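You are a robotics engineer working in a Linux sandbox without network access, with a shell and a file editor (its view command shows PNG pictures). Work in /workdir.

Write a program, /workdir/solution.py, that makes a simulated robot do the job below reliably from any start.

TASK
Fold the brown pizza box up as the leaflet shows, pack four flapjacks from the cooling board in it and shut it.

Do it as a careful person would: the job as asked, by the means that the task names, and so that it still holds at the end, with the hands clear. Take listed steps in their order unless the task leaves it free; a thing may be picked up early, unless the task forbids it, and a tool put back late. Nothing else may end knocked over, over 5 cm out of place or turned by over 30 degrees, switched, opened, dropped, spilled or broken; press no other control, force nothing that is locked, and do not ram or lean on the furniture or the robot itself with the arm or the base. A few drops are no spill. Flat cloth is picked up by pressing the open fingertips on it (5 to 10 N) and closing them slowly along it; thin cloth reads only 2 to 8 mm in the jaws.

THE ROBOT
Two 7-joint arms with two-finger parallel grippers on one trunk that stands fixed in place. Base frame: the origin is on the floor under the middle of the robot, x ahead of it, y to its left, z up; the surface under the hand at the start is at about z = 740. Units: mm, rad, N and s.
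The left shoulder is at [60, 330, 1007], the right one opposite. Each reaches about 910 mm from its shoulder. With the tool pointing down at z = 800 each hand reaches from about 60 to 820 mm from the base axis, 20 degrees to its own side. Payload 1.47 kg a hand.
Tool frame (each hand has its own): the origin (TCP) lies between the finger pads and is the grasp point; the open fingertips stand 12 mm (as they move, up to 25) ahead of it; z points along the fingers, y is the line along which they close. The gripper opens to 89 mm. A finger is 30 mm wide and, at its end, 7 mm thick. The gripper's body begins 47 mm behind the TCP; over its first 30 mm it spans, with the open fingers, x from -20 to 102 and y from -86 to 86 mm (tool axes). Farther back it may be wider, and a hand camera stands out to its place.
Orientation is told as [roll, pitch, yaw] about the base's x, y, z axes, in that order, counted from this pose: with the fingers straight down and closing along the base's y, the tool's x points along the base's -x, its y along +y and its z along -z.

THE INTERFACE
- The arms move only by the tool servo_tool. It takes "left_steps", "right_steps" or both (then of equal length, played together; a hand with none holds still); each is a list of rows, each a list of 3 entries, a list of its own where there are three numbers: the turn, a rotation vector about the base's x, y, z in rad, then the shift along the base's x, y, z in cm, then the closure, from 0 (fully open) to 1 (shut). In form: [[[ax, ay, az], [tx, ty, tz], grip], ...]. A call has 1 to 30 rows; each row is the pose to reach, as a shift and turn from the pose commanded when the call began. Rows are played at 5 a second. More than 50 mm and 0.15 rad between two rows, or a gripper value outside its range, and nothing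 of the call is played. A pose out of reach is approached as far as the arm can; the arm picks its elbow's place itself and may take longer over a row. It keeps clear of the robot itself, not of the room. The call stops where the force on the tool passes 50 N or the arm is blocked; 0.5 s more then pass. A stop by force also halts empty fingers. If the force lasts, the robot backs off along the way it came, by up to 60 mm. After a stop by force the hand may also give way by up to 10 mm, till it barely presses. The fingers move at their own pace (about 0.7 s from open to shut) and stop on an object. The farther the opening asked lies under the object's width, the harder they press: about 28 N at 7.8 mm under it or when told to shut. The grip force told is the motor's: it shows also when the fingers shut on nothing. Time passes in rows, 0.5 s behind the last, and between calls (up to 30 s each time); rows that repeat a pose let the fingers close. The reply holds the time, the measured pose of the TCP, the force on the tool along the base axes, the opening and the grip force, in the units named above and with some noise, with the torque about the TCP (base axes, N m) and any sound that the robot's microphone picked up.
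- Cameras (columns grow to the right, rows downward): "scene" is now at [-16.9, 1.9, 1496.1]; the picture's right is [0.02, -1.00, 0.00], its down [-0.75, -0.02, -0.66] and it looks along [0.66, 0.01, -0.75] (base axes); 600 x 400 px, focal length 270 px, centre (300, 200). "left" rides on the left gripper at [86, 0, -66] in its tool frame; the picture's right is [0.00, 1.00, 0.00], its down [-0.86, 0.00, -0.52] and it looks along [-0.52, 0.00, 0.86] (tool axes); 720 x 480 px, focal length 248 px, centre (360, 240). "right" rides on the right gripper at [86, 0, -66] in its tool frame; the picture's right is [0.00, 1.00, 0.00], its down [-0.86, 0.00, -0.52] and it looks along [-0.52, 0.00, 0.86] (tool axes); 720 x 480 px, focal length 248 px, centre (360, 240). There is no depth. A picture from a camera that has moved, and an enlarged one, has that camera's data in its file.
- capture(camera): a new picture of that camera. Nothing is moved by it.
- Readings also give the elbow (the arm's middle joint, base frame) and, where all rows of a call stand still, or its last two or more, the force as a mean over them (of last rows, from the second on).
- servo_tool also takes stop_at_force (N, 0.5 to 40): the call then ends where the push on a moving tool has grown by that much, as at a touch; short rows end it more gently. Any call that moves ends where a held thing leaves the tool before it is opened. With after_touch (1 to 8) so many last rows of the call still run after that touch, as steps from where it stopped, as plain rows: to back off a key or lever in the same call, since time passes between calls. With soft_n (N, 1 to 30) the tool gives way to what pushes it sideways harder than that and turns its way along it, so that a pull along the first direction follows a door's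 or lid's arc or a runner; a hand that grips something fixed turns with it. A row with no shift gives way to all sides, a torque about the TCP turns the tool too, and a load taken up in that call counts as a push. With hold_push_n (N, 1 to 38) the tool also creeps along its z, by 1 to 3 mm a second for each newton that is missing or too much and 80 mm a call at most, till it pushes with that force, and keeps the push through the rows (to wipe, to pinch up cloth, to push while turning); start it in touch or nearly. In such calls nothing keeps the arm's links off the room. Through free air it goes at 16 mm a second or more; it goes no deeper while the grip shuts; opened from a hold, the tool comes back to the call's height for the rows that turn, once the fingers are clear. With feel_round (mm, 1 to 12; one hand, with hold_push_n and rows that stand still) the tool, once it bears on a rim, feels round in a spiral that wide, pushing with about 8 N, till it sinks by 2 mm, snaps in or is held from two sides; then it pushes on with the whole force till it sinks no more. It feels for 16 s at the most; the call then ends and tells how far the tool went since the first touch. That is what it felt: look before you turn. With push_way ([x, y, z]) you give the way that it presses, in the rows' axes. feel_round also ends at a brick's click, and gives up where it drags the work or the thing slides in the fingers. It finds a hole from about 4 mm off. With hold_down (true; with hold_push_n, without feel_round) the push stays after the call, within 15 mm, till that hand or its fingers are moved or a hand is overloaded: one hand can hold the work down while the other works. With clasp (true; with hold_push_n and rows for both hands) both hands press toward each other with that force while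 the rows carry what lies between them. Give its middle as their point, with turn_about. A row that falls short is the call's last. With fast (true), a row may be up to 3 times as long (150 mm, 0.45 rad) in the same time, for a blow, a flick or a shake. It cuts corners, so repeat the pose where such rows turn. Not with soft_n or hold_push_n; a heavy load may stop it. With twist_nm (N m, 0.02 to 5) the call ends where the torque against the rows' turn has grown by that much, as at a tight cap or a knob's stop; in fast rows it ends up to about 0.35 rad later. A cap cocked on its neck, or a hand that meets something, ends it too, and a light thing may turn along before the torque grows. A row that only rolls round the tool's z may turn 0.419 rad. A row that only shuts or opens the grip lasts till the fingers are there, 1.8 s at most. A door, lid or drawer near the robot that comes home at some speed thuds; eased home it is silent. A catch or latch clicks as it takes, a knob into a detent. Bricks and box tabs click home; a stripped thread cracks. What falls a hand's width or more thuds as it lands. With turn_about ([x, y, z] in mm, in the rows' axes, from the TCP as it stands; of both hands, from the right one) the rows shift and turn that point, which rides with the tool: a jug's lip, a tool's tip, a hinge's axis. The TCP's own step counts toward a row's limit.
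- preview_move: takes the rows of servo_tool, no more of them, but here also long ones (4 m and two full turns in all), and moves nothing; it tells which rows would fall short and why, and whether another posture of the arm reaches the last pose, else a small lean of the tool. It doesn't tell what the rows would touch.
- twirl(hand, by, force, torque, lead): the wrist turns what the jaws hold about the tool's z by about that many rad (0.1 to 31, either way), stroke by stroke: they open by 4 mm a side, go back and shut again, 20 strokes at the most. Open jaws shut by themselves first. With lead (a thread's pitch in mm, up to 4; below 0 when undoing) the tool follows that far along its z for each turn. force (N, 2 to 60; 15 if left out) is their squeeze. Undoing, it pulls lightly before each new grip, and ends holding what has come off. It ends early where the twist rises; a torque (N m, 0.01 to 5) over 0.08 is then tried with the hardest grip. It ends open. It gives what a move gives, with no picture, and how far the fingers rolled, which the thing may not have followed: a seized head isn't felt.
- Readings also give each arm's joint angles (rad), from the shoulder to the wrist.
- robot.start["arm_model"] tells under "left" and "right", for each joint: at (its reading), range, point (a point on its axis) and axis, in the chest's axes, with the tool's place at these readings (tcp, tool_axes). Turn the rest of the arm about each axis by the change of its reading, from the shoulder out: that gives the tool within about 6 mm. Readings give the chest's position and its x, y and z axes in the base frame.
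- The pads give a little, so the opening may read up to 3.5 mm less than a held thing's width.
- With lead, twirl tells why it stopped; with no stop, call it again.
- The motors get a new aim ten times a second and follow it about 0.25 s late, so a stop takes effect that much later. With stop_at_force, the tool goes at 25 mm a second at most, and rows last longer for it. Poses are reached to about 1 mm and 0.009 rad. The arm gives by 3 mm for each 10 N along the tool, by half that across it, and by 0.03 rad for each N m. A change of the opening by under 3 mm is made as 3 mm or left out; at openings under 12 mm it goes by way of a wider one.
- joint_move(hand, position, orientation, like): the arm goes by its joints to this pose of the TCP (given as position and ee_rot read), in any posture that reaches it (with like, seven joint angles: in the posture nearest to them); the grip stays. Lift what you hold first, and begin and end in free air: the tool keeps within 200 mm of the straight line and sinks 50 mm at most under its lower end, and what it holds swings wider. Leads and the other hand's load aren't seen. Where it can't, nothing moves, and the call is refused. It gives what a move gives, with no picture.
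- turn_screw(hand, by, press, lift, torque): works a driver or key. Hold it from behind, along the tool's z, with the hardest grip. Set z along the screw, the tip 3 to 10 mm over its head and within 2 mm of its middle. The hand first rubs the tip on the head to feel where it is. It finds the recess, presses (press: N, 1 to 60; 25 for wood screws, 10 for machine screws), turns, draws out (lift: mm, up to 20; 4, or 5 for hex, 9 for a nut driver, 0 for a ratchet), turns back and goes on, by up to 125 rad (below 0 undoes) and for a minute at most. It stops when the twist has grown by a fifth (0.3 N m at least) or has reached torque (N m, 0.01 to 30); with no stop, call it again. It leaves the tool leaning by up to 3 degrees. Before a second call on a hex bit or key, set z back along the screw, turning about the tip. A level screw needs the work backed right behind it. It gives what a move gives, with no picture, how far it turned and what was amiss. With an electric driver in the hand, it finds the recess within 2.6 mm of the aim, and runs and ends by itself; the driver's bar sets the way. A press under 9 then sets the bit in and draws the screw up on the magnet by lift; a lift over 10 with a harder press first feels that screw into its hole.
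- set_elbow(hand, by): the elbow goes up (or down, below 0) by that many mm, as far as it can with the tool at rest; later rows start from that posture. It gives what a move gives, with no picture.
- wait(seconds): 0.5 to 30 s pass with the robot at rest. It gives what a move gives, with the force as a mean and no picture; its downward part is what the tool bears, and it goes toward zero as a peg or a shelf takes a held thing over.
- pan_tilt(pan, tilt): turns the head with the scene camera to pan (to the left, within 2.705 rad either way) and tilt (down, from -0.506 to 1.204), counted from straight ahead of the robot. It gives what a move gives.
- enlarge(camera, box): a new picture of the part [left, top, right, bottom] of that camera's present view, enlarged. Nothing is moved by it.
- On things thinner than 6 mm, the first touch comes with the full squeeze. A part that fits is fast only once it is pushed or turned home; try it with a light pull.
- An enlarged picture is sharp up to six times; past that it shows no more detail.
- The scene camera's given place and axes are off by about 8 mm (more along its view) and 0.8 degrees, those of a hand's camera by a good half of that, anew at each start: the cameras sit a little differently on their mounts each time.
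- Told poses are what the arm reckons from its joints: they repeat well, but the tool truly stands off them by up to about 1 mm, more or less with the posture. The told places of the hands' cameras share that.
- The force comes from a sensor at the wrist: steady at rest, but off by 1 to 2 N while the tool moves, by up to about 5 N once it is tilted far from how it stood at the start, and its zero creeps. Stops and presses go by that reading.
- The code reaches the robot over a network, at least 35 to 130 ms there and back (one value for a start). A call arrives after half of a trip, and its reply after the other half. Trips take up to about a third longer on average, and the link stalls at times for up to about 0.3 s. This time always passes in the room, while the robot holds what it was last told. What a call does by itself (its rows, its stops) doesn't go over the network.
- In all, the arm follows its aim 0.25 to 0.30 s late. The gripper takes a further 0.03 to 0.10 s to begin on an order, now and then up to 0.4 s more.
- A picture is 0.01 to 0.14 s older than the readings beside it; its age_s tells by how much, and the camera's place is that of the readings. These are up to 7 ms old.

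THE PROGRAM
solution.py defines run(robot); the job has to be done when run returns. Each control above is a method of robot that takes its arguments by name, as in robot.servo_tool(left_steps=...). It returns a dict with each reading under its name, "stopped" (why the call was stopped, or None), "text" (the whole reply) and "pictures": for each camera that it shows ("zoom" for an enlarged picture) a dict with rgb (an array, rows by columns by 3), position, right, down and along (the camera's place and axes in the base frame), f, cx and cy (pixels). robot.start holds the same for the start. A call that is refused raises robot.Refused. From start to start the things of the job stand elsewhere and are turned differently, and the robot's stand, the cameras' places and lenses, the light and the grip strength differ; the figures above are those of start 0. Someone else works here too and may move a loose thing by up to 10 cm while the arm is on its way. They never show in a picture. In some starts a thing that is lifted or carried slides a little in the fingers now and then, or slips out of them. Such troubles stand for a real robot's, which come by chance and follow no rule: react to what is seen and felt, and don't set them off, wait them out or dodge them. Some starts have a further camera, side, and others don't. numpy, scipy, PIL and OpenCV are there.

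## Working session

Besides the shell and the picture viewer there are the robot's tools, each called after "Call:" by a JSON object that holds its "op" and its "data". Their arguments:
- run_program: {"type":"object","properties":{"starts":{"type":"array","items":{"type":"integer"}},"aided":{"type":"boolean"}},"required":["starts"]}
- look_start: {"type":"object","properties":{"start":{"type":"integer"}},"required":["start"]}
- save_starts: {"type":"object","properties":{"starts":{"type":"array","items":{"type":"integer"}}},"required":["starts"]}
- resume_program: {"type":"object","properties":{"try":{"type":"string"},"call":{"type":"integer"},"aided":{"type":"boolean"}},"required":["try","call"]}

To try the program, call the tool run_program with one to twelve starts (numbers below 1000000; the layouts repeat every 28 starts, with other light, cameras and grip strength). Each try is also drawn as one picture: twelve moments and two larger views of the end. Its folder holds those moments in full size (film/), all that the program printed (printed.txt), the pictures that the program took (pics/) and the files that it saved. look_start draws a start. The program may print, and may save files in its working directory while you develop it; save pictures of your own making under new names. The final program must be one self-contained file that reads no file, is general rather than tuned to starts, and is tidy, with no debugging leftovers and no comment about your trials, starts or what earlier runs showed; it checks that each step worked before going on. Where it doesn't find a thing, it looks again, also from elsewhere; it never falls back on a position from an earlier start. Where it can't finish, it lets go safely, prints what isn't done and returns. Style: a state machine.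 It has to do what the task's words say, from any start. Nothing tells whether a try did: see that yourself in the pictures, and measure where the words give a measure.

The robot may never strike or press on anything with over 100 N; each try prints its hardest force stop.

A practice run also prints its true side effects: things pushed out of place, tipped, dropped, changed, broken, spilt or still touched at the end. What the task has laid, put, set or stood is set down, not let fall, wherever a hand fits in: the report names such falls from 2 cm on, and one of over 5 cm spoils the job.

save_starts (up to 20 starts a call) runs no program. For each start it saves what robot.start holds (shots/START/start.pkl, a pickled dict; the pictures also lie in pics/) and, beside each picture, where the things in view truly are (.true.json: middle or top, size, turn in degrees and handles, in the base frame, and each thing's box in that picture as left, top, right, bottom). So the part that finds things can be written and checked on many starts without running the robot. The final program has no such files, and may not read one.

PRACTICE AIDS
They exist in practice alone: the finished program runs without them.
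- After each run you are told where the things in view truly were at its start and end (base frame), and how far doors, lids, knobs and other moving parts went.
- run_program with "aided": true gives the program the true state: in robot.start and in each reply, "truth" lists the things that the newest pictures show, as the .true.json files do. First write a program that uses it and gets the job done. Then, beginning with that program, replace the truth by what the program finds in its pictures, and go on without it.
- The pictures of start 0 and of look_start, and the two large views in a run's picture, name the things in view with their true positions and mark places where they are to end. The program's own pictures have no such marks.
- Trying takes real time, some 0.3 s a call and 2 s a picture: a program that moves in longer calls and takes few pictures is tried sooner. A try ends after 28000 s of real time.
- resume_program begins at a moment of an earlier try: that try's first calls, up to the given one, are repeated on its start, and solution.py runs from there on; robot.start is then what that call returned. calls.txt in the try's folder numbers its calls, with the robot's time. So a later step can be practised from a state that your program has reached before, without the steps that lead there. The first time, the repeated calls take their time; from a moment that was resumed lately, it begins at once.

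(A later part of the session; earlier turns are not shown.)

Call:
{"op": "run_program", "data": {"starts": [219,220,221,222,223,224,225,226,227,229,230,239]}}

```text
start 219: the program ran to its end; ended at 698 s after 401 calls; force stops 0; side effects: none; picture: runs/083_start219/film.png
truly, at the start (base frame, mm): brown pizza box middle [522.0, -46.0, 741.0], turned 158.0 degrees; flapjack middle [530.0, 231.0, 759.0], turned 105.0 degrees; brown pizza box inside top [521.0, -48.0, 743.0], turned 158.0 degrees; flapjack middle [682.0, 255.0, 759.0], turned 101.0 degrees; flapjack middle [610.0, 219.0, 759.0], turned 95.0 degrees; flapjack middle [458.0, 196.0, 759.0], turned 97.0 degrees; brown pizza box back wall middle [485.0, -140.0, 741.0], turned to -0.0 degrees (shut 90.0, open 0.0); brown pizza box right back ear middle [387.0, -100.0, 741.0], turned to 0.0 degrees (shut 90.0, open 0.0); brown pizza box right side middle [424.0, -7.0, 741.0], turned to 0.0 degrees (shut 90.0, open 0.0); brown pizza box lid middle [450.0, -229.0, 741.0], turned to 0.0 degrees (shut 90.0, open 0.0); brown pizza box right lid wing middle [360.0, -196.0, 741.0], turned to 0.0 degrees (shut 90.0, open 0.0); brown pizza box left back ear middle [583.0, -178.0, 741.0], turned to 0.0 degrees (shut 90.0, open 0.0); brown pizza box left side middle [620.0, -85.0, 741.0], turned to -0.0 degrees (shut 90.0, open 0.0); brown pizza box front wall middle [559.0, 48.0, 741.0], turned to -0.0 degrees (shut 90.0, open 0.0); brown pizza box right front ear middle [461.0, 88.0, 741.0], turned to -0.0 degrees (shut 90.0, open 0.0); cooling board middle [570.0, 225.0, 745.0], turned 99.0 degrees
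truly, at the end (base frame, mm): brown pizza box middle [526.0, -63.0, 741.0], turned -178.0 degrees; brown pizza box inside top [526.0, -65.0, 743.0], turned -178.0 degrees; cooling board middle [570.0, 225.0, 745.0], turned 99.0 degrees
truly, parts that move: brown pizza box back wall turns from 90 (shut) to 0 (open) degrees: -0 at the start, -1.2 to 90.6 on the way, 87.6 at the end; brown pizza box right back ear turns from 90 (shut) to 0 (open) degrees: 0 at the start, -31.3 to 159.7 on the way, 90.6 at the end; brown pizza box right side turns from 90 (shut) to 0 (open) degrees: 0 at the start, 0 to 147.5 on the way, 89.4 at the end; brown pizza box lid turns from 90 (shut) to 0 (open) degrees: 0 at the start, -3.8 to 93.3 on the way, 93.3 at the end; brown pizza box right lid wing turns from 90 (shut) to 0 (open) degrees: 0 at the start, 0 to 162.6 on the way, 96.9 at the end; brown pizza box left back ear turns from 90 (shut) to 0 (open) degrees: 0 at the start, -27.9 to 161.4 on the way, 90.7 at the end; brown pizza box left side turns from 90 (shut) to 0 (open) degrees: -0 at the start, -0 to 146.3 on the way, 89.5 at the end; brown pizza box front wall turns from 90 (shut) to 0 (open) degrees: -0 at the start, -0 to 92.3 on the way, 89.4 at the end
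The box is folded, packed and shut.

start 220: the program ran to its end; ended at 698 s after 383 calls; force stops 0; side effects: none; picture: runs/083_start220/film.png
truly, at the start (base frame, mm): brown pizza box middle [541.0, -69.0, 741.0], turned 168.0 degrees; flapjack middle [830.0, 349.0, 759.0], turned -75.0 degrees; brown pizza box inside top [540.0, -71.0, 743.0], turned 168.0 degrees; flapjack middle [763.0, 305.0, 759.0], turned -68.0 degrees; flapjack middle [615.0, 262.0, 759.0], turned -71.0 degrees; flapjack middle [682.0, 306.0, 759.0], turned -78.0 degrees; brown pizza box right side middle [437.0, -47.0, 741.0], turned to -0.0 degrees (shut 90.0, open 0.0); brown pizza box right back ear middle [417.0, -145.0, 741.0], turned to 0.0 degrees (shut 90.0, open 0.0); brown pizza box back wall middle [520.0, -168.0, 741.0], turned to -0.0 degrees (shut 90.0, open 0.0); brown pizza box right front ear middle [459.0, 53.0, 741.0], turned to -0.0 degrees (shut 90.0, open 0.0); brown pizza box front wall middle [562.0, 29.0, 741.0], turned to -0.0 degrees (shut 90.0, open 0.0); brown pizza box right lid wing middle [406.0, -244.0, 741.0], turned to 0.0 degrees (shut 90.0, open 0.0); brown pizza box wall top middle [568.0, 56.0, 741.0], turned to -0.0 degrees (shut 90.0, open 0.0); brown pizza box lid middle [500.0, -261.0, 741.0], turned to 0.0 degrees (shut 90.0, open 0.0); brown pizza box left side middle [644.0, -92.0, 741.0], turned to -0.0 degrees (shut 90.0, open 0.0); brown pizza box left back ear middle [623.0, -189.0, 741.0], turned to 0.0 degrees (shut 90.0, open 0.0)
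truly, at the end (base frame, mm): brown pizza box middle [519.0, -69.0, 741.0], turned 180.0 degrees; flapjack middle [555.0, -101.0, 752.0], turned 1.0 degrees; brown pizza box inside top [519.0, -71.0, 743.0], turned 180.0 degrees; flapjack middle [489.0, -103.0, 752.0], turned -90.0 degrees; flapjack middle [549.0, -44.0, 752.0], turned -90.0 degrees; flapjack middle [488.0, -44.0, 752.0], turned -90.0 degrees; brown pizza box right back ear middle [464.0, -141.0, 766.0], turned to 91.3 degrees (shut 90.0, open 0.0)
truly, parts that move: brown pizza box right side turns from 90 (shut) to 0 (open) degrees: -0 at the start, -0 to 146.6 on the way, 89.6 at the end; brown pizza box right back ear turns from 90 (shut) to 0 (open) degrees: 0 at the start, -27.9 to 159.1 on the way, 91.3 at the end; brown pizza box back wall turns from 90 (shut) to 0 (open) degrees: -0 at the start, -1.2 to 90.6 on the way, 87.7 at the end; brown pizza box right front ear turns from 90 (shut) to 0 (open) degrees: -0 at the start, -27.9 to 145.6 on the way, 89.6 at the end; brown pizza box front wall turns from 90 (shut) to 0 (open) degrees: -0 at the start, -0 to 91.9 on the way, 89.4 at the end; brown pizza box right lid wing turns from 90 (shut) to 0 (open) degrees: 0 at the start, 0 to 166.1 on the way, 99.1 at the end; brown pizza box wall top turns from 90 (shut) to 0 (open) degrees: -0 at the start, -0.1 to 90.4 on the way, 86.6 at the end; brown pizza box lid turns from 90 (shut) to 0 (open) degrees: 0 at the start, -3.7 to 94.1 on the way, 94.1 at the end
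The box is folded, packed and shut.

start 221: the program ran to its end; ended at 853 s after 479 calls; force stops 0; side effects: none; picture: runs/083_start221/film.png
truly, at the start (base frame, mm): brown pizza box middle [577.0, -100.0, 741.0], turned 159.0 degrees; flapjack middle [571.0, 300.0, 759.0], turned 87.0 degrees; brown pizza box inside top [576.0, -101.0, 743.0], turned 159.0 degrees; flapjack middle [491.0, 289.0, 759.0], turned 79.0 degrees; flapjack middle [643.0, 264.0, 759.0], turned 77.0 degrees; flapjack middle [723.0, 275.0, 759.0], turned 83.0 degrees; brown pizza box right side middle [478.0, -61.0, 741.0], turned to -0.0 degrees (shut 90.0, open 0.0); brown pizza box right back ear middle [442.0, -155.0, 741.0], turned to 0.0 degrees (shut 90.0, open 0.0); brown pizza box back wall middle [540.0, -194.0, 741.0], turned to -0.0 degrees (shut 90.0, open 0.0); brown pizza box right front ear middle [516.0, 34.0, 741.0], turned to -0.0 degrees (shut 90.0, open 0.0); brown pizza box right lid wing middle [415.0, -251.0, 741.0], turned to 0.0 degrees (shut 90.0, open 0.0); brown pizza box front wall middle [613.0, -6.0, 741.0], turned to -0.0 degrees (shut 90.0, open 0.0); brown pizza box lid middle [505.0, -283.0, 741.0], turned to 0.0 degrees (shut 90.0, open 0.0); brown pizza box wall top middle [623.0, 20.0, 741.0], turned to -0.0 degrees (shut 90.0, open 0.0); cooling board middle [607.0, 282.0, 745.0], turned 81.0 degrees; brown pizza box inner wall middle [633.0, 45.0, 741.0], turned to 0.0 degrees (shut 90.0, open 0.0)
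truly, at the end (base frame, mm): brown pizza box middle [530.0, -62.0, 741.0], turned 180.0 degrees; flapjack middle [564.0, -96.0, 752.0], turned 180.0 degrees; brown pizza box inside top [530.0, -64.0, 743.0], turned 180.0 degrees; cooling board middle [607.0, 282.0, 745.0], turned 81.0 degrees
truly, parts that move: brown pizza box right side turns from 90 (shut) to 0 (open) degrees: -0 at the start, -0 to 146.5 on the way, 90.2 at the end; brown pizza box right back ear turns from 90 (shut) to 0 (open) degrees: 0 at the start, -27.9 to 158.9 on the way, 90.9 at the end; brown pizza box back wall turns from 90 (shut) to 0 (open) degrees: -0 at the start, -1.2 to 90.6 on the way, 87.6 at the end; brown pizza box right front ear turns from 90 (shut) to 0 (open) degrees: -0 at the start, -27.9 to 148.7 on the way, 89.6 at the end; brown pizza box right lid wing turns from 90 (shut) to 0 (open) degrees: 0 at the start, 0 to 160.8 on the way, 95.6 at the end; brown pizza box front wall turns from 90 (shut) to 0 (open) degrees: -0 at the start, -0 to 91.8 on the way, 89.4 at the end; brown pizza box lid turns from 90 (shut) to 0 (open) degrees: 0 at the start, -3.4 to 94.4 on the way, 94.4 at the end; brown pizza box wall top turns from 90 (shut) to 0 (open) degrees: -0 at the start, -0.1 to 88.4 on the way, 82.9 at the end
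While rolling the front wall over: the right hand does not get there.
While drawing the right hand back: the right hand does not get there.
While rolling the front wall over: the right hand does not get there.
While drawing the right hand back: the right hand does not get there.
The box is folded, packed and shut.

start 222: the program ran to its end; ended at 734 s after 416 calls; force stops 0; side effects: none; picture: runs/083_start222/film.png
truly, at the start (base frame, mm): brown pizza box middle [531.0, -179.0, 741.0], turned -139.0 degrees; flapjack middle [401.0, 276.0, 759.0], turned 40.0 degrees; brown pizza box inside top [532.0, -180.0, 743.0], turned -139.0 degrees; flapjack middle [571.0, 118.0, 759.0], turned 44.0 degrees; flapjack middle [502.0, 160.0, 759.0], turned 37.0 degrees; flapjack middle [470.0, 234.0, 759.0], turned 47.0 degrees; cooling board middle [486.0, 197.0, 745.0], turned 41.0 degrees; brown pizza box front wall middle [465.0, -102.0, 741.0], turned to -0.0 degrees (shut 90.0, open 0.0); brown pizza box wall top middle [447.0, -82.0, 741.0], turned to -0.0 degrees (shut 90.0, open 0.0); brown pizza box inner wall middle [429.0, -61.0, 741.0], turned to 0.0 degrees (shut 90.0, open 0.0); brown pizza box right front ear middle [384.0, -170.0, 741.0], turned to -0.0 degrees (shut 90.0, open 0.0); brown pizza box right side middle [451.0, -248.0, 741.0], turned to -0.0 degrees (shut 90.0, open 0.0); brown pizza box left front ear middle [544.0, -32.0, 741.0], turned to -0.0 degrees (shut 90.0, open 0.0); brown pizza box left side middle [611.0, -109.0, 741.0], turned to -0.0 degrees (shut 90.0, open 0.0); brown pizza box back wall middle [597.0, -255.0, 741.0], turned to -0.0 degrees (shut 90.0, open 0.0); brown pizza box right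 back ear middle [517.0, -323.0, 741.0], turned to 0.0 degrees (shut 90.0, open 0.0)
truly, at the end (base frame, mm): brown pizza box middle [505.0, -58.0, 741.0], turned -180.0 degrees; brown pizza box inside top [505.0, -60.0, 743.0], turned -180.0 degrees; cooling board middle [486.0, 197.0, 745.0], turned 41.0 degrees; brown pizza box right back ear middle [450.0, -131.0, 766.0], turned to 90.6 degrees (shut 90.0, open 0.0)
truly, parts that move: brown pizza box front wall turns from 90 (shut) to 0 (open) degrees: -0 at the start, -0 to 91.7 on the way, 89.4 at the end; brown pizza box wall top turns from 90 (shut) to 0 (open) degrees: -0 at the start, -0.1 to 90.4 on the way, 84.8 at the end; brown pizza box inner wall turns from 90 (shut) to 0 (open) degrees: 0 at the start, 0 to 109.8 on the way, 94.3 at the end; brown pizza box right front ear turns from 90 (shut) to 0 (open) degrees: -0 at the start, -26.4 to 146 on the way, 89.6 at the end; brown pizza box right side turns from 90 (shut) to 0 (open) degrees: -0 at the start, -0 to 145.6 on the way, 89.6 at the end; brown pizza box left front ear turns from 90 (shut) to 0 (open) degrees: -0 at the start, -46.3 to 143.1 on the way, 89.6 at the end; brown pizza box left side turns from 90 (shut) to 0 (open) degrees: -0 at the start, -0 to 151.3 on the way, 89.9 at the end; brown pizza box back wall turns from 90 (shut) to 0 (open) degrees: -0 at the start, -1 to 90.6 on the way, 87.6 at the end
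The box is folded, packed and shut.

start 223: the program ran to its end; ended at 719 s after 410 calls; force stops 0; side effects: none; picture: runs/083_start223/film.png
truly, at the start (base frame, mm): brown pizza box middle [561.0, -110.0, 741.0], turned 154.0 degrees; flapjack middle [452.0, 194.0, 759.0], turned -16.0 degrees; brown pizza box inside top [560.0, -112.0, 743.0], turned 154.0 degrees; flapjack middle [501.0, 421.0, 759.0], turned -20.0 degrees; flapjack middle [500.0, 340.0, 759.0], turned -12.0 degrees; flapjack middle [453.0, 275.0, 759.0], turned -22.0 degrees; brown pizza box right side middle [465.0, -64.0, 741.0], turned to -0.0 degrees (shut 90.0, open 0.0); brown pizza box right front ear middle [510.0, 28.0, 741.0], turned to -0.0 degrees (shut 90.0, open 0.0); brown pizza box right back ear middle [422.0, -155.0, 741.0], turned to 0.0 degrees (shut 90.0, open 0.0); cooling board middle [477.0, 307.0, 745.0], turned -18.0 degrees; brown pizza box front wall middle [604.0, -20.0, 741.0], turned to -0.0 degrees (shut 90.0, open 0.0); brown pizza box back wall middle [517.0, -201.0, 741.0], turned to -0.0 degrees (shut 90.0, open 0.0); brown pizza box wall top middle [616.0, 5.0, 741.0], turned to -0.0 degrees (shut 90.0, open 0.0); brown pizza box inner wall middle [628.0, 29.0, 741.0], turned to 0.0 degrees (shut 90.0, open 0.0); brown pizza box right lid wing middle [388.0, -248.0, 741.0], turned to 0.0 degrees (shut 90.0, open 0.0); brown pizza box left side middle [656.0, -156.0, 741.0], turned to -0.0 degrees (shut 90.0, open 0.0)
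truly, at the end (base frame, mm): brown pizza box middle [502.0, -55.0, 741.0], turned 179.0 degrees; brown pizza box inside top [502.0, -56.0, 743.0], turned 179.0 degrees; cooling board middle [477.0, 307.0, 745.0], turned -18.0 degrees
truly, parts that move: brown pizza box right side turns from 90 (shut) to 0 (open) degrees: -0 at the start, -0 to 146.5 on the way, 89.5 at the end; brown pizza box right front ear turns from 90 (shut) to 0 (open) degrees: -0 at the start, -27.9 to 144.1 on the way, 89.6 at the end; brown pizza box right back ear turns from 90 (shut) to 0 (open) degrees: 0 at the start, -27.9 to 159.8 on the way, 91.3 at the end; brown pizza box front wall turns from 90 (shut) to 0 (open) degrees: -0 at the start, -0 to 92.1 on the way, 89.4 at the end; brown pizza box back wall turns from 90 (shut) to 0 (open) degrees: -0 at the start, -1.1 to 90.6 on the way, 87.6 at the end; brown pizza box wall top turns from 90 (shut) to 0 (open) degrees: -0 at the start, -0.1 to 90.1 on the way, 85.5 at the end; brown pizza box inner wall turns from 90 (shut) to 0 (open) degrees: 0 at the start, 0 to 108.3 on the way, 93.6 at the end; brown pizza box right lid wing turns from 90 (shut) to 0 (open) degrees: 0 at the start, 0 to 162.4 on the way, 96.8 at the end
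The box is folded, packed and shut.

start 224: the program ran to its end; ended at 854 s after 533 calls; force stops 1, the hardest at 50 N; side effects: none; picture: runs/083_start224/film.png
truly, at the start (base frame, mm): brown pizza box middle [599.0, -243.0, 741.0], turned 6.0 degrees; flapjack middle [563.0, 287.0, 759.0], turned -95.0 degrees; brown pizza box inside top [598.0, -241.0, 743.0], turned 6.0 degrees; flapjack middle [717.0, 285.0, 759.0], turned -92.0 degrees; flapjack middle [485.0, 264.0, 759.0], turned -88.0 degrees; flapjack middle [639.0, 262.0, 759.0], turned -85.0 degrees; brown pizza box left side middle [493.0, -255.0, 741.0], turned to -0.0 degrees (shut 90.0, open 0.0); brown pizza box left back ear middle [483.0, -155.0, 741.0], turned to 0.0 degrees (shut 90.0, open 0.0); brown pizza box back wall middle [588.0, -143.0, 741.0], turned to -0.0 degrees (shut 90.0, open 0.0); brown pizza box left front ear middle [505.0, -356.0, 741.0], turned to -0.0 degrees (shut 90.0, open 0.0); brown pizza box left lid wing middle [482.0, -55.0, 741.0], turned to 0.0 degrees (shut 90.0, open 0.0); brown pizza box front wall middle [610.0, -343.0, 741.0], turned to -0.0 degrees (shut 90.0, open 0.0); brown pizza box lid middle [577.0, -48.0, 741.0], turned to 0.0 degrees (shut 90.0, open 0.0); brown pizza box wall top middle [612.0, -370.0, 741.0], turned to -0.0 degrees (shut 90.0, open 0.0); brown pizza box right side middle [704.0, -231.0, 741.0], turned to -0.0 degrees (shut 90.0, open 0.0); brown pizza box right back ear middle [692.0, -132.0, 741.0], turned to 0.0 degrees (shut 90.0, open 0.0)
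truly, at the end (base frame, mm): brown pizza box middle [525.0, -52.0, 741.0], turned 180.0 degrees; brown pizza box inside top [525.0, -54.0, 743.0], turned 180.0 degrees; cooling board middle [601.0, 275.0, 745.0], turned -91.0 degrees
truly, parts that move: brown pizza box left side turns from 90 (shut) to 0 (open) degrees: -0 at the start, -0 to 146.5 on the way, 89.5 at the end; brown pizza box left back ear turns from 90 (shut) to 0 (open) degrees: 0 at the start, -27.9 to 161.1 on the way, 90.5 at the end; brown pizza box back wall turns from 90 (shut) to 0 (open) degrees: -0 at the start, -1.1 to 90.6 on the way, 87.6 at the end; brown pizza box left front ear turns from 90 (shut) to 0 (open) degrees: -0 at the start, -27.9 to 144.6 on the way, 89.6 at the end; brown pizza box left lid wing turns from 90 (shut) to 0 (open) degrees: 0 at the start, 0 to 163.8 on the way, 97.5 at the end; brown pizza box front wall turns from 90 (shut) to 0 (open) degrees: -0 at the start, -0 to 91.8 on the way, 89.4 at the end; brown pizza box lid turns from 90 (shut) to 0 (open) degrees: 0 at the start, -3.7 to 93.9 on the way, 93.9 at the end; brown pizza box wall top turns from 90 (shut) to 0 (open) degrees: -0 at the start, -0 to 88.3 on the way, 83.3 at the end
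While folding the sides up: stopped in row 4 (right hand): the force on the tool passed its limit at 50 N (the readings are from after the stop).
The box is folded, packed and shut.

start 225: the program ran to its end; ended at 733 s after 417 calls; force stops 0; side effects: none; picture: runs/083_start225/film.png
truly, at the start (base frame, mm): brown pizza box middle [607.0, -231.0, 741.0], turned 143.0 degrees; flapjack middle [776.0, 216.0, 759.0], turned 172.0 degrees; brown pizza box inside top [606.0, -232.0, 743.0], turned 143.0 degrees; flapjack middle [756.0, -15.0, 759.0], turned 167.0 degrees; flapjack middle [747.0, 65.0, 759.0], turned 175.0 degrees; flapjack middle [785.0, 136.0, 759.0], turned 165.0 degrees; brown pizza box right back ear middle [463.0, -248.0, 741.0], turned to 0.0 degrees (shut 90.0, open 0.0); brown pizza box right lid wing middle [412.0, -333.0, 741.0], turned to 0.0 degrees (shut 90.0, open 0.0); brown pizza box right side middle [523.0, -167.0, 741.0], turned to 0.0 degrees (shut 90.0, open 0.0); brown pizza box back wall middle [547.0, -311.0, 741.0], turned to -0.0 degrees (shut 90.0, open 0.0); brown pizza box lid middle [490.0, -388.0, 741.0], turned to -0.0 degrees (shut 90.0, open 0.0); brown pizza box right front ear middle [585.0, -85.0, 741.0], turned to -0.0 degrees (shut 90.0, open 0.0); brown pizza box lid flap middle [435.0, -460.0, 741.0], turned to 0.0 degrees (shut 90.0, open 0.0); brown pizza box front wall middle [668.0, -150.0, 741.0], turned to -0.0 degrees (shut 90.0, open 0.0); brown pizza box left back ear middle [632.0, -374.0, 741.0], turned to 0.0 degrees (shut 90.0, open 0.0); brown pizza box left lid wing middle [564.0, -447.0, 741.0], turned to 0.0 degrees (shut 90.0, open 0.0)
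truly, at the end (base frame, mm): brown pizza box middle [557.0, -45.0, 741.0], turned -180.0 degrees; brown pizza box inside top [557.0, -46.0, 743.0], turned -180.0 degrees
truly, parts that move: brown pizza box right back ear turns from 90 (shut) to 0 (open) degrees: 0 at the start, -39.8 to 160 on the way, 91.4 at the end; brown pizza box right lid wing turns from 90 (shut) to 0 (open) degrees: 0 at the start, 0 to 165.3 on the way, 98.6 at the end; brown pizza box right side turns from 90 (shut) to 0 (open) degrees: 0 at the start, 0 to 149.5 on the way, 89.5 at the end; brown pizza box back wall turns from 90 (shut) to 0 (open) degrees: -0 at the start, -0.5 to 90.6 on the way, 87.6 at the end; brown pizza box lid turns from 90 (shut) to 0 (open) degrees: -0 at the start, -3.7 to 93 on the way, 93 at the end; brown pizza box right front ear turns from 90 (shut) to 0 (open) degrees: -0 at the start, -39.9 to 146.2 on the way, 89.6 at the end; brown pizza box lid flap turns from 90 (shut) to 0 (open) degrees: 0 at the start, 0 to 117.6 on the way, 86.7 at the end; brown pizza box front wall turns from 90 (shut) to 0 (open) degrees: -0 at the start, -0 to 91.6 on the way, 89.5 at the end
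The box is folded, packed and shut.

start 226: the program ran to its end; ended at 695 s after 385 calls; force stops 0; side effects: none; picture: runs/083_start226/film.png
truly, at the start (base frame, mm): brown pizza box middle [482.0, -66.0, 741.0], turned -179.0 degrees; flapjack middle [516.0, 267.0, 759.0], turned 104.0 degrees; brown pizza box inside top [482.0, -67.0, 743.0], turned -179.0 degrees; flapjack middle [596.0, 254.0, 759.0], turned 94.0 degrees; flapjack middle [443.0, 232.0, 759.0], turned 97.0 degrees; flapjack middle [669.0, 289.0, 759.0], turned 101.0 degrees; brown pizza box front wall middle [481.0, 35.0, 741.0], turned to -0.0 degrees (shut 90.0, open 0.0); brown pizza box wall top middle [481.0, 63.0, 741.0], turned to -0.0 degrees (shut 90.0, open 0.0); brown pizza box right side middle [376.0, -67.0, 741.0], turned to -0.0 degrees (shut 90.0, open 0.0); brown pizza box right front ear middle [375.0, 36.0, 741.0], turned to -0.0 degrees (shut 90.0, open 0.0); brown pizza box inner wall middle [480.0, 89.0, 741.0], turned to 0.0 degrees (shut 90.0, open 0.0); brown pizza box left side middle [587.0, -65.0, 741.0], turned to -0.0 degrees (shut 90.0, open 0.0); brown pizza box left front ear middle [586.0, 38.0, 741.0], turned to -0.0 degrees (shut 90.0, open 0.0); brown pizza box back wall middle [483.0, -166.0, 741.0], turned to -0.0 degrees (shut 90.0, open 0.0); brown pizza box right back ear middle [377.0, -167.0, 741.0], turned to 0.0 degrees (shut 90.0, open 0.0); brown pizza box left back ear middle [588.0, -165.0, 741.0], turned to 0.0 degrees (shut 90.0, open 0.0)
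truly, at the end (base frame, mm): brown pizza box middle [521.0, -63.0, 741.0], turned -179.0 degrees; brown pizza box inside top [521.0, -65.0, 743.0], turned -179.0 degrees; cooling board middle [556.0, 260.0, 745.0], turned 98.0 degrees; brown pizza box right back ear middle [467.0, -137.0, 766.0], turned to 90.9 degrees (shut 90.0, open 0.0)
truly, parts that move: brown pizza box front wall turns from 90 (shut) to 0 (open) degrees: -0 at the start, -0 to 92.3 on the way, 89.5 at the end; brown pizza box wall top turns from 90 (shut) to 0 (open) degrees: -0 at the start, -0.1 to 83.1 on the way, 79.3 at the end; brown pizza box right side turns from 90 (shut) to 0 (open) degrees: -0 at the start, -0 to 146.7 on the way, 89.6 at the end; brown pizza box right front ear turns from 90 (shut) to 0 (open) degrees: -0 at the start, -27.9 to 141.8 on the way, 89.6 at the end; brown pizza box inner wall turns from 90 (shut) to 0 (open) degrees: 0 at the start, 0 to 113.1 on the way, 99.7 at the end; brown pizza box left side turns from 90 (shut) to 0 (open) degrees: -0 at the start, -0 to 144.9 on the way, 89.5 at the end; brown pizza box left front ear turns from 90 (shut) to 0 (open) degrees: -0 at the start, -24.4 to 145.8 on the way, 89.6 at the end; brown pizza box back wall turns from 90 (shut) to 0 (open) degrees: -0 at the start, -1.3 to 90.6 on the way, 87.6 at the end
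The box is folded, packed and shut.

start 227: the program ran to its end; ended at 702 s after 385 calls; force stops 0; side effects: none; picture: runs/083_start227/film.png
truly, at the start (base frame, mm): brown pizza box middle [539.0, -63.0, 741.0], turned 169.0 degrees; flapjack middle [728.0, 210.0, 759.0], turned -92.0 degrees; brown pizza box inside top [539.0, -65.0, 743.0], turned 169.0 degrees; flapjack middle [882.0, 217.0, 759.0], turned -89.0 degrees; flapjack middle [652.0, 183.0, 759.0], turned -85.0 degrees; flapjack middle [806.0, 189.0, 759.0], turned -82.0 degrees; brown pizza box right back ear middle [417.0, -142.0, 741.0], turned to 0.0 degrees (shut 90.0, open 0.0); brown pizza box right side middle [435.0, -43.0, 741.0], turned to -0.0 degrees (shut 90.0, open 0.0); brown pizza box right lid wing middle [408.0, -241.0, 741.0], turned to 0.0 degrees (shut 90.0, open 0.0); brown pizza box back wall middle [520.0, -162.0, 741.0], turned to -0.0 degrees (shut 90.0, open 0.0); brown pizza box inner wall middle [568.0, 89.0, 741.0], turned to 0.0 degrees (shut 90.0, open 0.0); brown pizza box right front ear middle [455.0, 57.0, 741.0], turned to -0.0 degrees (shut 90.0, open 0.0); brown pizza box lid middle [503.0, -256.0, 741.0], turned to -0.0 degrees (shut 90.0, open 0.0); brown pizza box wall top middle [563.0, 63.0, 741.0], turned to -0.0 degrees (shut 90.0, open 0.0); brown pizza box front wall middle [558.0, 36.0, 741.0], turned to -0.0 degrees (shut 90.0, open 0.0); brown pizza box lid flap middle [486.0, -345.0, 741.0], turned to 0.0 degrees (shut 90.0, open 0.0)
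truly, at the end (base frame, mm): brown pizza box middle [510.0, -60.0, 741.0], turned 178.0 degrees; brown pizza box inside top [510.0, -62.0, 743.0], turned 178.0 degrees; brown pizza box right back ear middle [453.0, -131.0, 766.0], turned to 90.6 degrees (shut 90.0, open 0.0)
truly, parts that move: brown pizza box right back ear turns from 90 (shut) to 0 (open) degrees: 0 at the start, -43.6 to 161.1 on the way, 90.6 at the end; brown pizza box right side turns from 90 (shut) to 0 (open) degrees: -0 at the start, -0 to 150.5 on the way, 89.5 at the end; brown pizza box right lid wing turns from 90 (shut) to 0 (open) degrees: 0 at the start, 0 to 167.5 on the way, 100 at the end; brown pizza box back wall turns from 90 (shut) to 0 (open) degrees: -0 at the start, -1.5 to 90.6 on the way, 87.6 at the end; brown pizza box inner wall turns from 90 (shut) to 0 (open) degrees: 0 at the start, 0 to 120.4 on the way, 95.5 at the end; brown pizza box right front ear turns from 90 (shut) to 0 (open) degrees: -0 at the start, -43.7 to 145.9 on the way, 89.6 at the end; brown pizza box lid turns from 90 (shut) to 0 (open) degrees: -0 at the start, -3.7 to 93.3 on the way, 93.3 at the end; brown pizza box wall top turns from 90 (shut) to 0 (open) degrees: -0 at the start, -0.1 to 88.4 on the way, 83.6 at the end
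The box is folded, packed and shut.

start 229: the program ran to its end; ended at 857 s after 468 calls; force stops 0; side effects: none; picture: runs/083_start229/film.png
truly, at the start (base frame, mm): brown pizza box middle [623.0, -276.0, 741.0], turned 158.0 degrees; flapjack middle [682.0, 68.0, 759.0], turned -30.0 degrees; brown pizza box inside top [622.0, -277.0, 743.0], turned 158.0 degrees; flapjack middle [785.0, 276.0, 759.0], turned -34.0 degrees; flapjack middle [703.0, 146.0, 759.0], turned -36.0 degrees; flapjack middle [764.0, 198.0, 759.0], turned -26.0 degrees; brown pizza box right side middle [525.0, -235.0, 741.0], turned to 0.0 degrees (shut 90.0, open 0.0); brown pizza box right back ear middle [487.0, -328.0, 741.0], turned to 0.0 degrees (shut 90.0, open 0.0); brown pizza box right front ear middle [564.0, -141.0, 741.0], turned to -0.0 degrees (shut 90.0, open 0.0); brown pizza box right lid wing middle [459.0, -424.0, 741.0], turned to 0.0 degrees (shut 90.0, open 0.0); brown pizza box back wall middle [585.0, -369.0, 741.0], turned to -0.0 degrees (shut 90.0, open 0.0); brown pizza box front wall middle [661.0, -182.0, 741.0], turned to -0.0 degrees (shut 90.0, open 0.0); brown pizza box wall top middle [672.0, -157.0, 741.0], turned to -0.0 degrees (shut 90.0, open 0.0); brown pizza box inner wall middle [682.0, -132.0, 741.0], turned to 0.0 degrees (shut 90.0, open 0.0); brown pizza box lid middle [548.0, -457.0, 741.0], turned to 0.0 degrees (shut 90.0, open 0.0)
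truly, at the end (base frame, mm): brown pizza box middle [556.0, -59.0, 741.0], turned 180.0 degrees; flapjack middle [587.0, -95.0, 752.0], turned 90.0 degrees; brown pizza box inside top [556.0, -61.0, 743.0], turned 180.0 degrees; flapjack middle [528.0, -95.0, 752.0], turned 90.0 degrees; flapjack middle [588.0, -34.0, 752.0], turned 90.0 degrees; flapjack middle [528.0, -34.0, 752.0], turned 90.0 degrees
truly, parts that move: brown pizza box right side turns from 90 (shut) to 0 (open) degrees: 0 at the start, 0 to 146.6 on the way, 89.5 at the end; brown pizza box right back ear turns from 90 (shut) to 0 (open) degrees: 0 at the start, -27.9 to 159.8 on the way, 91.3 at the end; brown pizza box right front ear turns from 90 (shut) to 0 (open) degrees: -0 at the start, -27.9 to 145.2 on the way, 89.6 at the end; brown pizza box right lid wing turns from 90 (shut) to 0 (open) degrees: 0 at the start, 0 to 162.8 on the way, 97.1 at the end; brown pizza box back wall turns from 90 (shut) to 0 (open) degrees: -0 at the start, -0.9 to 90.6 on the way, 87.6 at the end; brown pizza box front wall turns from 90 (shut) to 0 (open) degrees: -0 at the start, -0 to 91.8 on the way, 89.4 at the end; brown pizza box wall top turns from 90 (shut) to 0 (open) degrees: -0 at the start, -0.1 to 87.9 on the way, 83.2 at the end; brown pizza box inner wall turns from 90 (shut) to 0 (open) degrees: 0 at the start, 0 to 109.7 on the way, 95.9 at the end
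While folding the lid's wings and flap: the flap stands at only 34 degrees.
The box is folded, packed and shut.

start 230: the program ran to its end; ended at 702 s after 394 calls; force stops 0; side effects: none; picture: runs/083_start230/film.png
truly, at the start (base frame, mm): brown pizza box middle [524.0, -147.0, 741.0], turned -168.0 degrees; flapjack middle [707.0, 121.0, 759.0], turned -85.0 degrees; brown pizza box inside top [524.0, -149.0, 743.0], turned -168.0 degrees; flapjack middle [553.0, 125.0, 759.0], turned -89.0 degrees; flapjack middle [630.0, 147.0, 759.0], turned -95.0 degrees; flapjack middle [784.0, 143.0, 759.0], turned -93.0 degrees; brown pizza box right side middle [421.0, -168.0, 741.0], turned to -0.0 degrees (shut 90.0, open 0.0); brown pizza box right front ear middle [400.0, -68.0, 741.0], turned to -0.0 degrees (shut 90.0, open 0.0); brown pizza box right back ear middle [441.0, -266.0, 741.0], turned to 0.0 degrees (shut 90.0, open 0.0); brown pizza box front wall middle [504.0, -48.0, 741.0], turned to -0.0 degrees (shut 90.0, open 0.0); brown pizza box back wall middle [544.0, -246.0, 741.0], turned to -0.0 degrees (shut 90.0, open 0.0); brown pizza box wall top middle [498.0, -21.0, 741.0], turned to -0.0 degrees (shut 90.0, open 0.0); brown pizza box inner wall middle [493.0, 5.0, 741.0], turned to 0.0 degrees (shut 90.0, open 0.0); brown pizza box left side middle [628.0, -126.0, 741.0], turned to -0.0 degrees (shut 90.0, open 0.0); cooling board middle [668.0, 134.0, 745.0], turned -91.0 degrees; brown pizza box left front ear middle [607.0, -25.0, 741.0], turned to -0.0 degrees (shut 90.0, open 0.0)
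truly, at the end (base frame, mm): brown pizza box middle [523.0, -46.0, 741.0], turned 180.0 degrees; brown pizza box inside top [523.0, -48.0, 743.0], turned 180.0 degrees
truly, parts that move: brown pizza box right side turns from 90 (shut) to 0 (open) degrees: -0 at the start, -0 to 146.7 on the way, 89.5 at the end; brown pizza box right front ear turns from 90 (shut) to 0 (open) degrees: -0 at the start, -27.9 to 143.2 on the way, 89.6 at the end; brown pizza box right back ear turns from 90 (shut) to 0 (open) degrees: 0 at the start, -27.9 to 160.3 on the way, 90.3 at the end; brown pizza box front wall turns from 90 (shut) to 0 (open) degrees: -0 at the start, -0 to 92.3 on the way, 89.4 at the end; brown pizza box back wall turns from 90 (shut) to 0 (open) degrees: -0 at the start, -0.7 to 90.6 on the way, 87.5 at the end; brown pizza box wall top turns from 90 (shut) to 0 (open) degrees: -0 at the start, -0.1 to 87.2 on the way, 82.9 at the end; brown pizza box inner wall turns from 90 (shut) to 0 (open) degrees: 0 at the start, 0 to 109.2 on the way, 96.2 at the end; brown pizza box left side turns from 90 (shut) to 0 (open) degrees: -0 at the start, -0 to 146.6 on the way, 89.5 at the end
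The box is folded, packed and shut.

start 239: the program ran to its end; ended at 738 s after 415 calls; force stops 0; side effects: none; picture: runs/083_start239/film.png
truly, at the start (base frame, mm): brown pizza box middle [583.0, -182.0, 741.0], turned 177.0 degrees; flapjack middle [599.0, 164.0, 759.0], turned 126.0 degrees; brown pizza box inside top [583.0, -184.0, 743.0], turned 177.0 degrees; flapjack middle [733.0, 242.0, 759.0], turned 123.0 degrees; flapjack middle [545.0, 105.0, 759.0], turned 119.0 degrees; flapjack middle [678.0, 183.0, 759.0], turned 116.0 degrees; cooling board middle [639.0, 174.0, 745.0], turned 120.0 degrees; brown pizza box right front ear middle [483.0, -75.0, 741.0], turned to -0.0 degrees (shut 90.0, open 0.0); brown pizza box right side middle [477.0, -177.0, 741.0], turned to -0.0 degrees (shut 90.0, open 0.0); brown pizza box right back ear middle [473.0, -277.0, 741.0], turned to 0.0 degrees (shut 90.0, open 0.0); brown pizza box inner wall middle [591.0, -27.0, 741.0], turned to 0.0 degrees (shut 90.0, open 0.0); brown pizza box front wall middle [588.0, -82.0, 741.0], turned to -0.0 degrees (shut 90.0, open 0.0); brown pizza box wall top middle [589.0, -54.0, 741.0], turned to -0.0 degrees (shut 90.0, open 0.0); brown pizza box back wall middle [578.0, -283.0, 741.0], turned to -0.0 degrees (shut 90.0, open 0.0); brown pizza box right lid wing middle [478.0, -377.0, 741.0], turned to 0.0 degrees (shut 90.0, open 0.0)
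truly, at the end (base frame, mm): brown pizza box middle [504.0, -55.0, 741.0], turned -179.0 degrees; flapjack middle [536.0, -90.0, 752.0], turned 91.0 degrees; brown pizza box inside top [504.0, -57.0, 743.0], turned -179.0 degrees; flapjack middle [476.0, -91.0, 752.0], turned 91.0 degrees; flapjack middle [534.0, -29.0, 752.0], turned 91.0 degrees; flapjack middle [475.0, -30.0, 752.0], turned 91.0 degrees
truly, parts that move: brown pizza box right front ear turns from 90 (shut) to 0 (open) degrees: -0 at the start, -27.9 to 140.9 on the way, 89.6 at the end; brown pizza box right side turns from 90 (shut) to 0 (open) degrees: -0 at the start, -0 to 146.6 on the way, 89.5 at the end; brown pizza box right back ear turns from 90 (shut) to 0 (open) degrees: 0 at the start, -27.9 to 160.2 on the way, 90.1 at the end; brown pizza box inner wall turns from 90 (shut) to 0 (open) degrees: 0 at the start, 0 to 116.5 on the way, 98.9 at the end; brown pizza box front wall turns from 90 (shut) to 0 (open) degrees: -0 at the start, -0 to 92.4 on the way, 89.5 at the end; brown pizza box wall top turns from 90 (shut) to 0 (open) degrees: -0 at the start, -0 to 85.6 on the way, 80.1 at the end; brown pizza box back wall turns from 90 (shut) to 0 (open) degrees: -0 at the start, -1.2 to 90.6 on the way, 87.5 at the end; brown pizza box right lid wing turns from 90 (shut) to 0 (open) degrees: 0 at the start, 0 to 161.3 on the way, 96.2 at the end
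The box is folded, packed and shut.
```

```bash
cd /workdir; md5sum solution.py final_083.py; cat endm.py; python3 endm.py 083 /tmp/x.png
```

```text
6d072f10fb1a390de6dd010741f5ccab  solution.py
6d072f10fb1a390de6dd010741f5ccab  final_083.py
import sys,glob,os
from PIL import Image, ImageDraw
runs=sorted(glob.glob(f'/workdir/runs/{sys.argv[1]}_start*'),key=lambda r:int(r.split('start')[-1]))
W=Image.new('RGB',(4*480,((len(runs)+3)//4)*240))
for k,r in enumerate(runs):
    fs=sorted(glob.glob(r+'/pics/*.png'),key=lambda f:int(os.path.basename(f).split('_')[0]))
    L=[f for f in fs if f.endswith('left.png')]; Z=[f for f in fs if f.endswith('zoom.png')]
    a=Image.open(L[-3]).convert('RGB').crop((190,0,530,340)).resize((240,240),Image.LANCZOS)
    b=Image.open(Z[-1]).convert('RGB'); b.thumbnail((240,240),Image.LANCZOS)
    x,y=480*(k%4),240*(k//4); W.paste(a,(x,y)); W.paste(b,(x+240,y))
    ImageDraw.Draw(W).text((x+3,y+3),r.split('_')[-1],fill=(255,255,0))
W.save(sys.argv[2])
```

View /tmp/x.png

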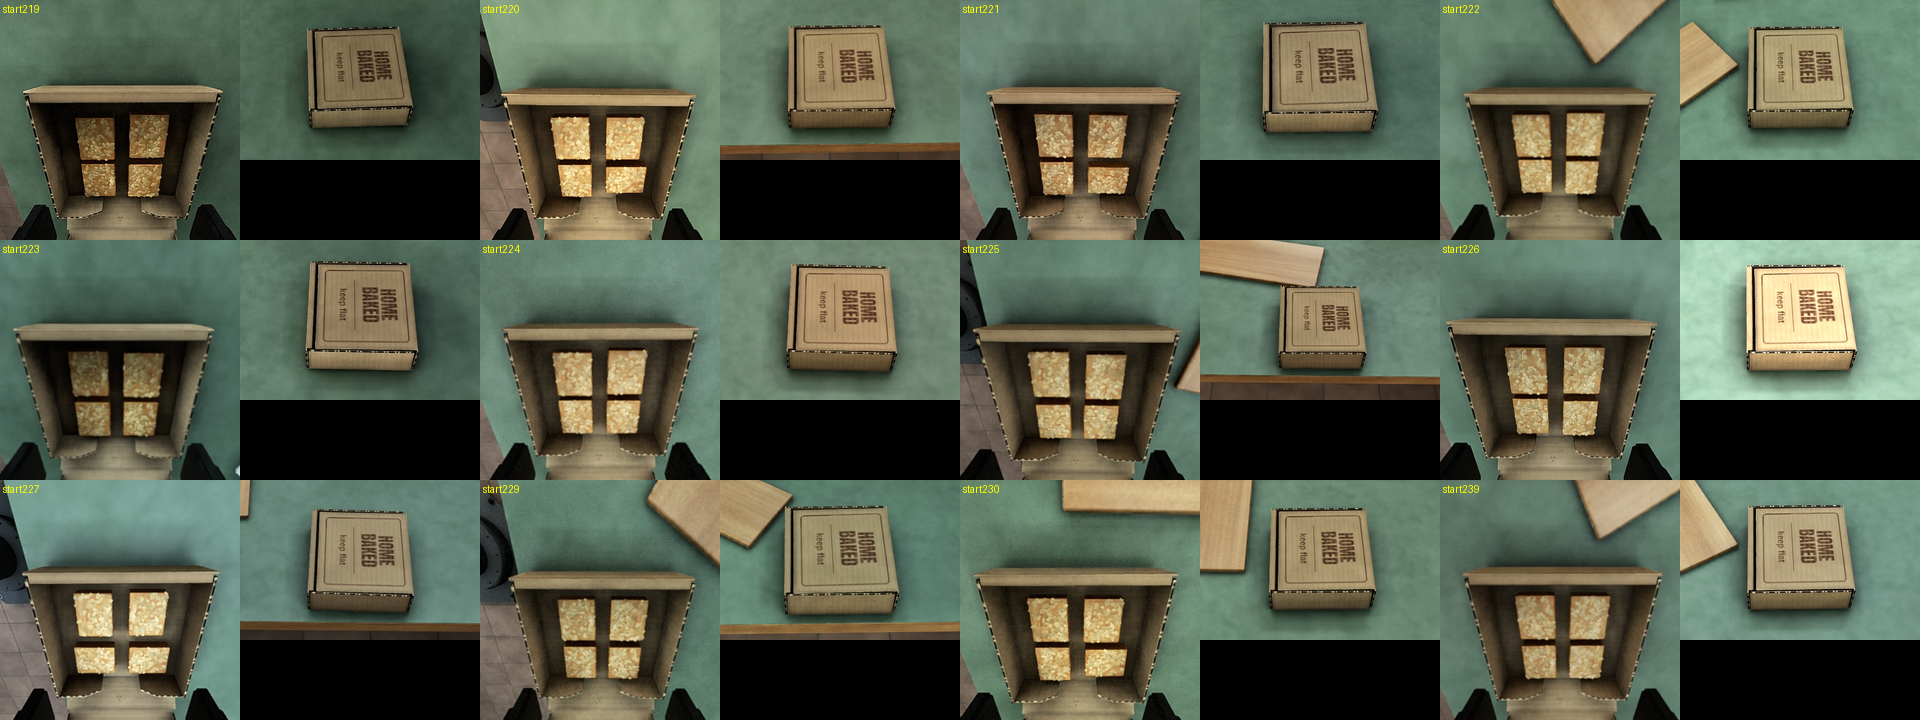

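```bash
cd /workdir && md5sum solution.py final_083.py && ls runs | tail -15 && wc solution.py
```

```text
6d072f10fb1a390de6dd010741f5ccab  solution.py
6d072f10fb1a390de6dd010741f5ccab  final_083.py
080_start211
081_start211
082_start211
083_start219
083_start220
083_start221
083_start222
083_start223
083_start224
083_start225
083_start226
083_start227
083_start229
083_start230
083_start239
 1688  9400 81254 solution.py
```

```bash
cd /workdir && for s in 221 224 229; do echo "=== $s"; cat runs/083_start$s/printed.txt; ls runs/083_start$s; done; echo; grep -n -i -E "stop|force" runs/083_start224/calls.txt | head -40
```

```text
=== 221
While rolling the front wall over: the right hand does not get there.
While drawing the right hand back: the right hand does not get there.
While rolling the front wall over: the right hand does not get there.
While drawing the right hand back: the right hand does not get there.
The box is folded, packed and shut.
calls.txt
film
film.png
pics
printed.txt
solution.py
=== 224
While folding the sides up: stopped in row 4 (right hand): the force on the tool passed its limit at 50 N (the readings are from after the stop).
The box is folded, packed and shut.
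calls.txt
film
film.png
pics
printed.txt
solution.py
=== 229
While folding the lid's wings and flap: the flap stands at only 34 degrees.
The box is folded, packed and shut.
calls.txt
film
film.png
pics
printed.txt
solution.py
```

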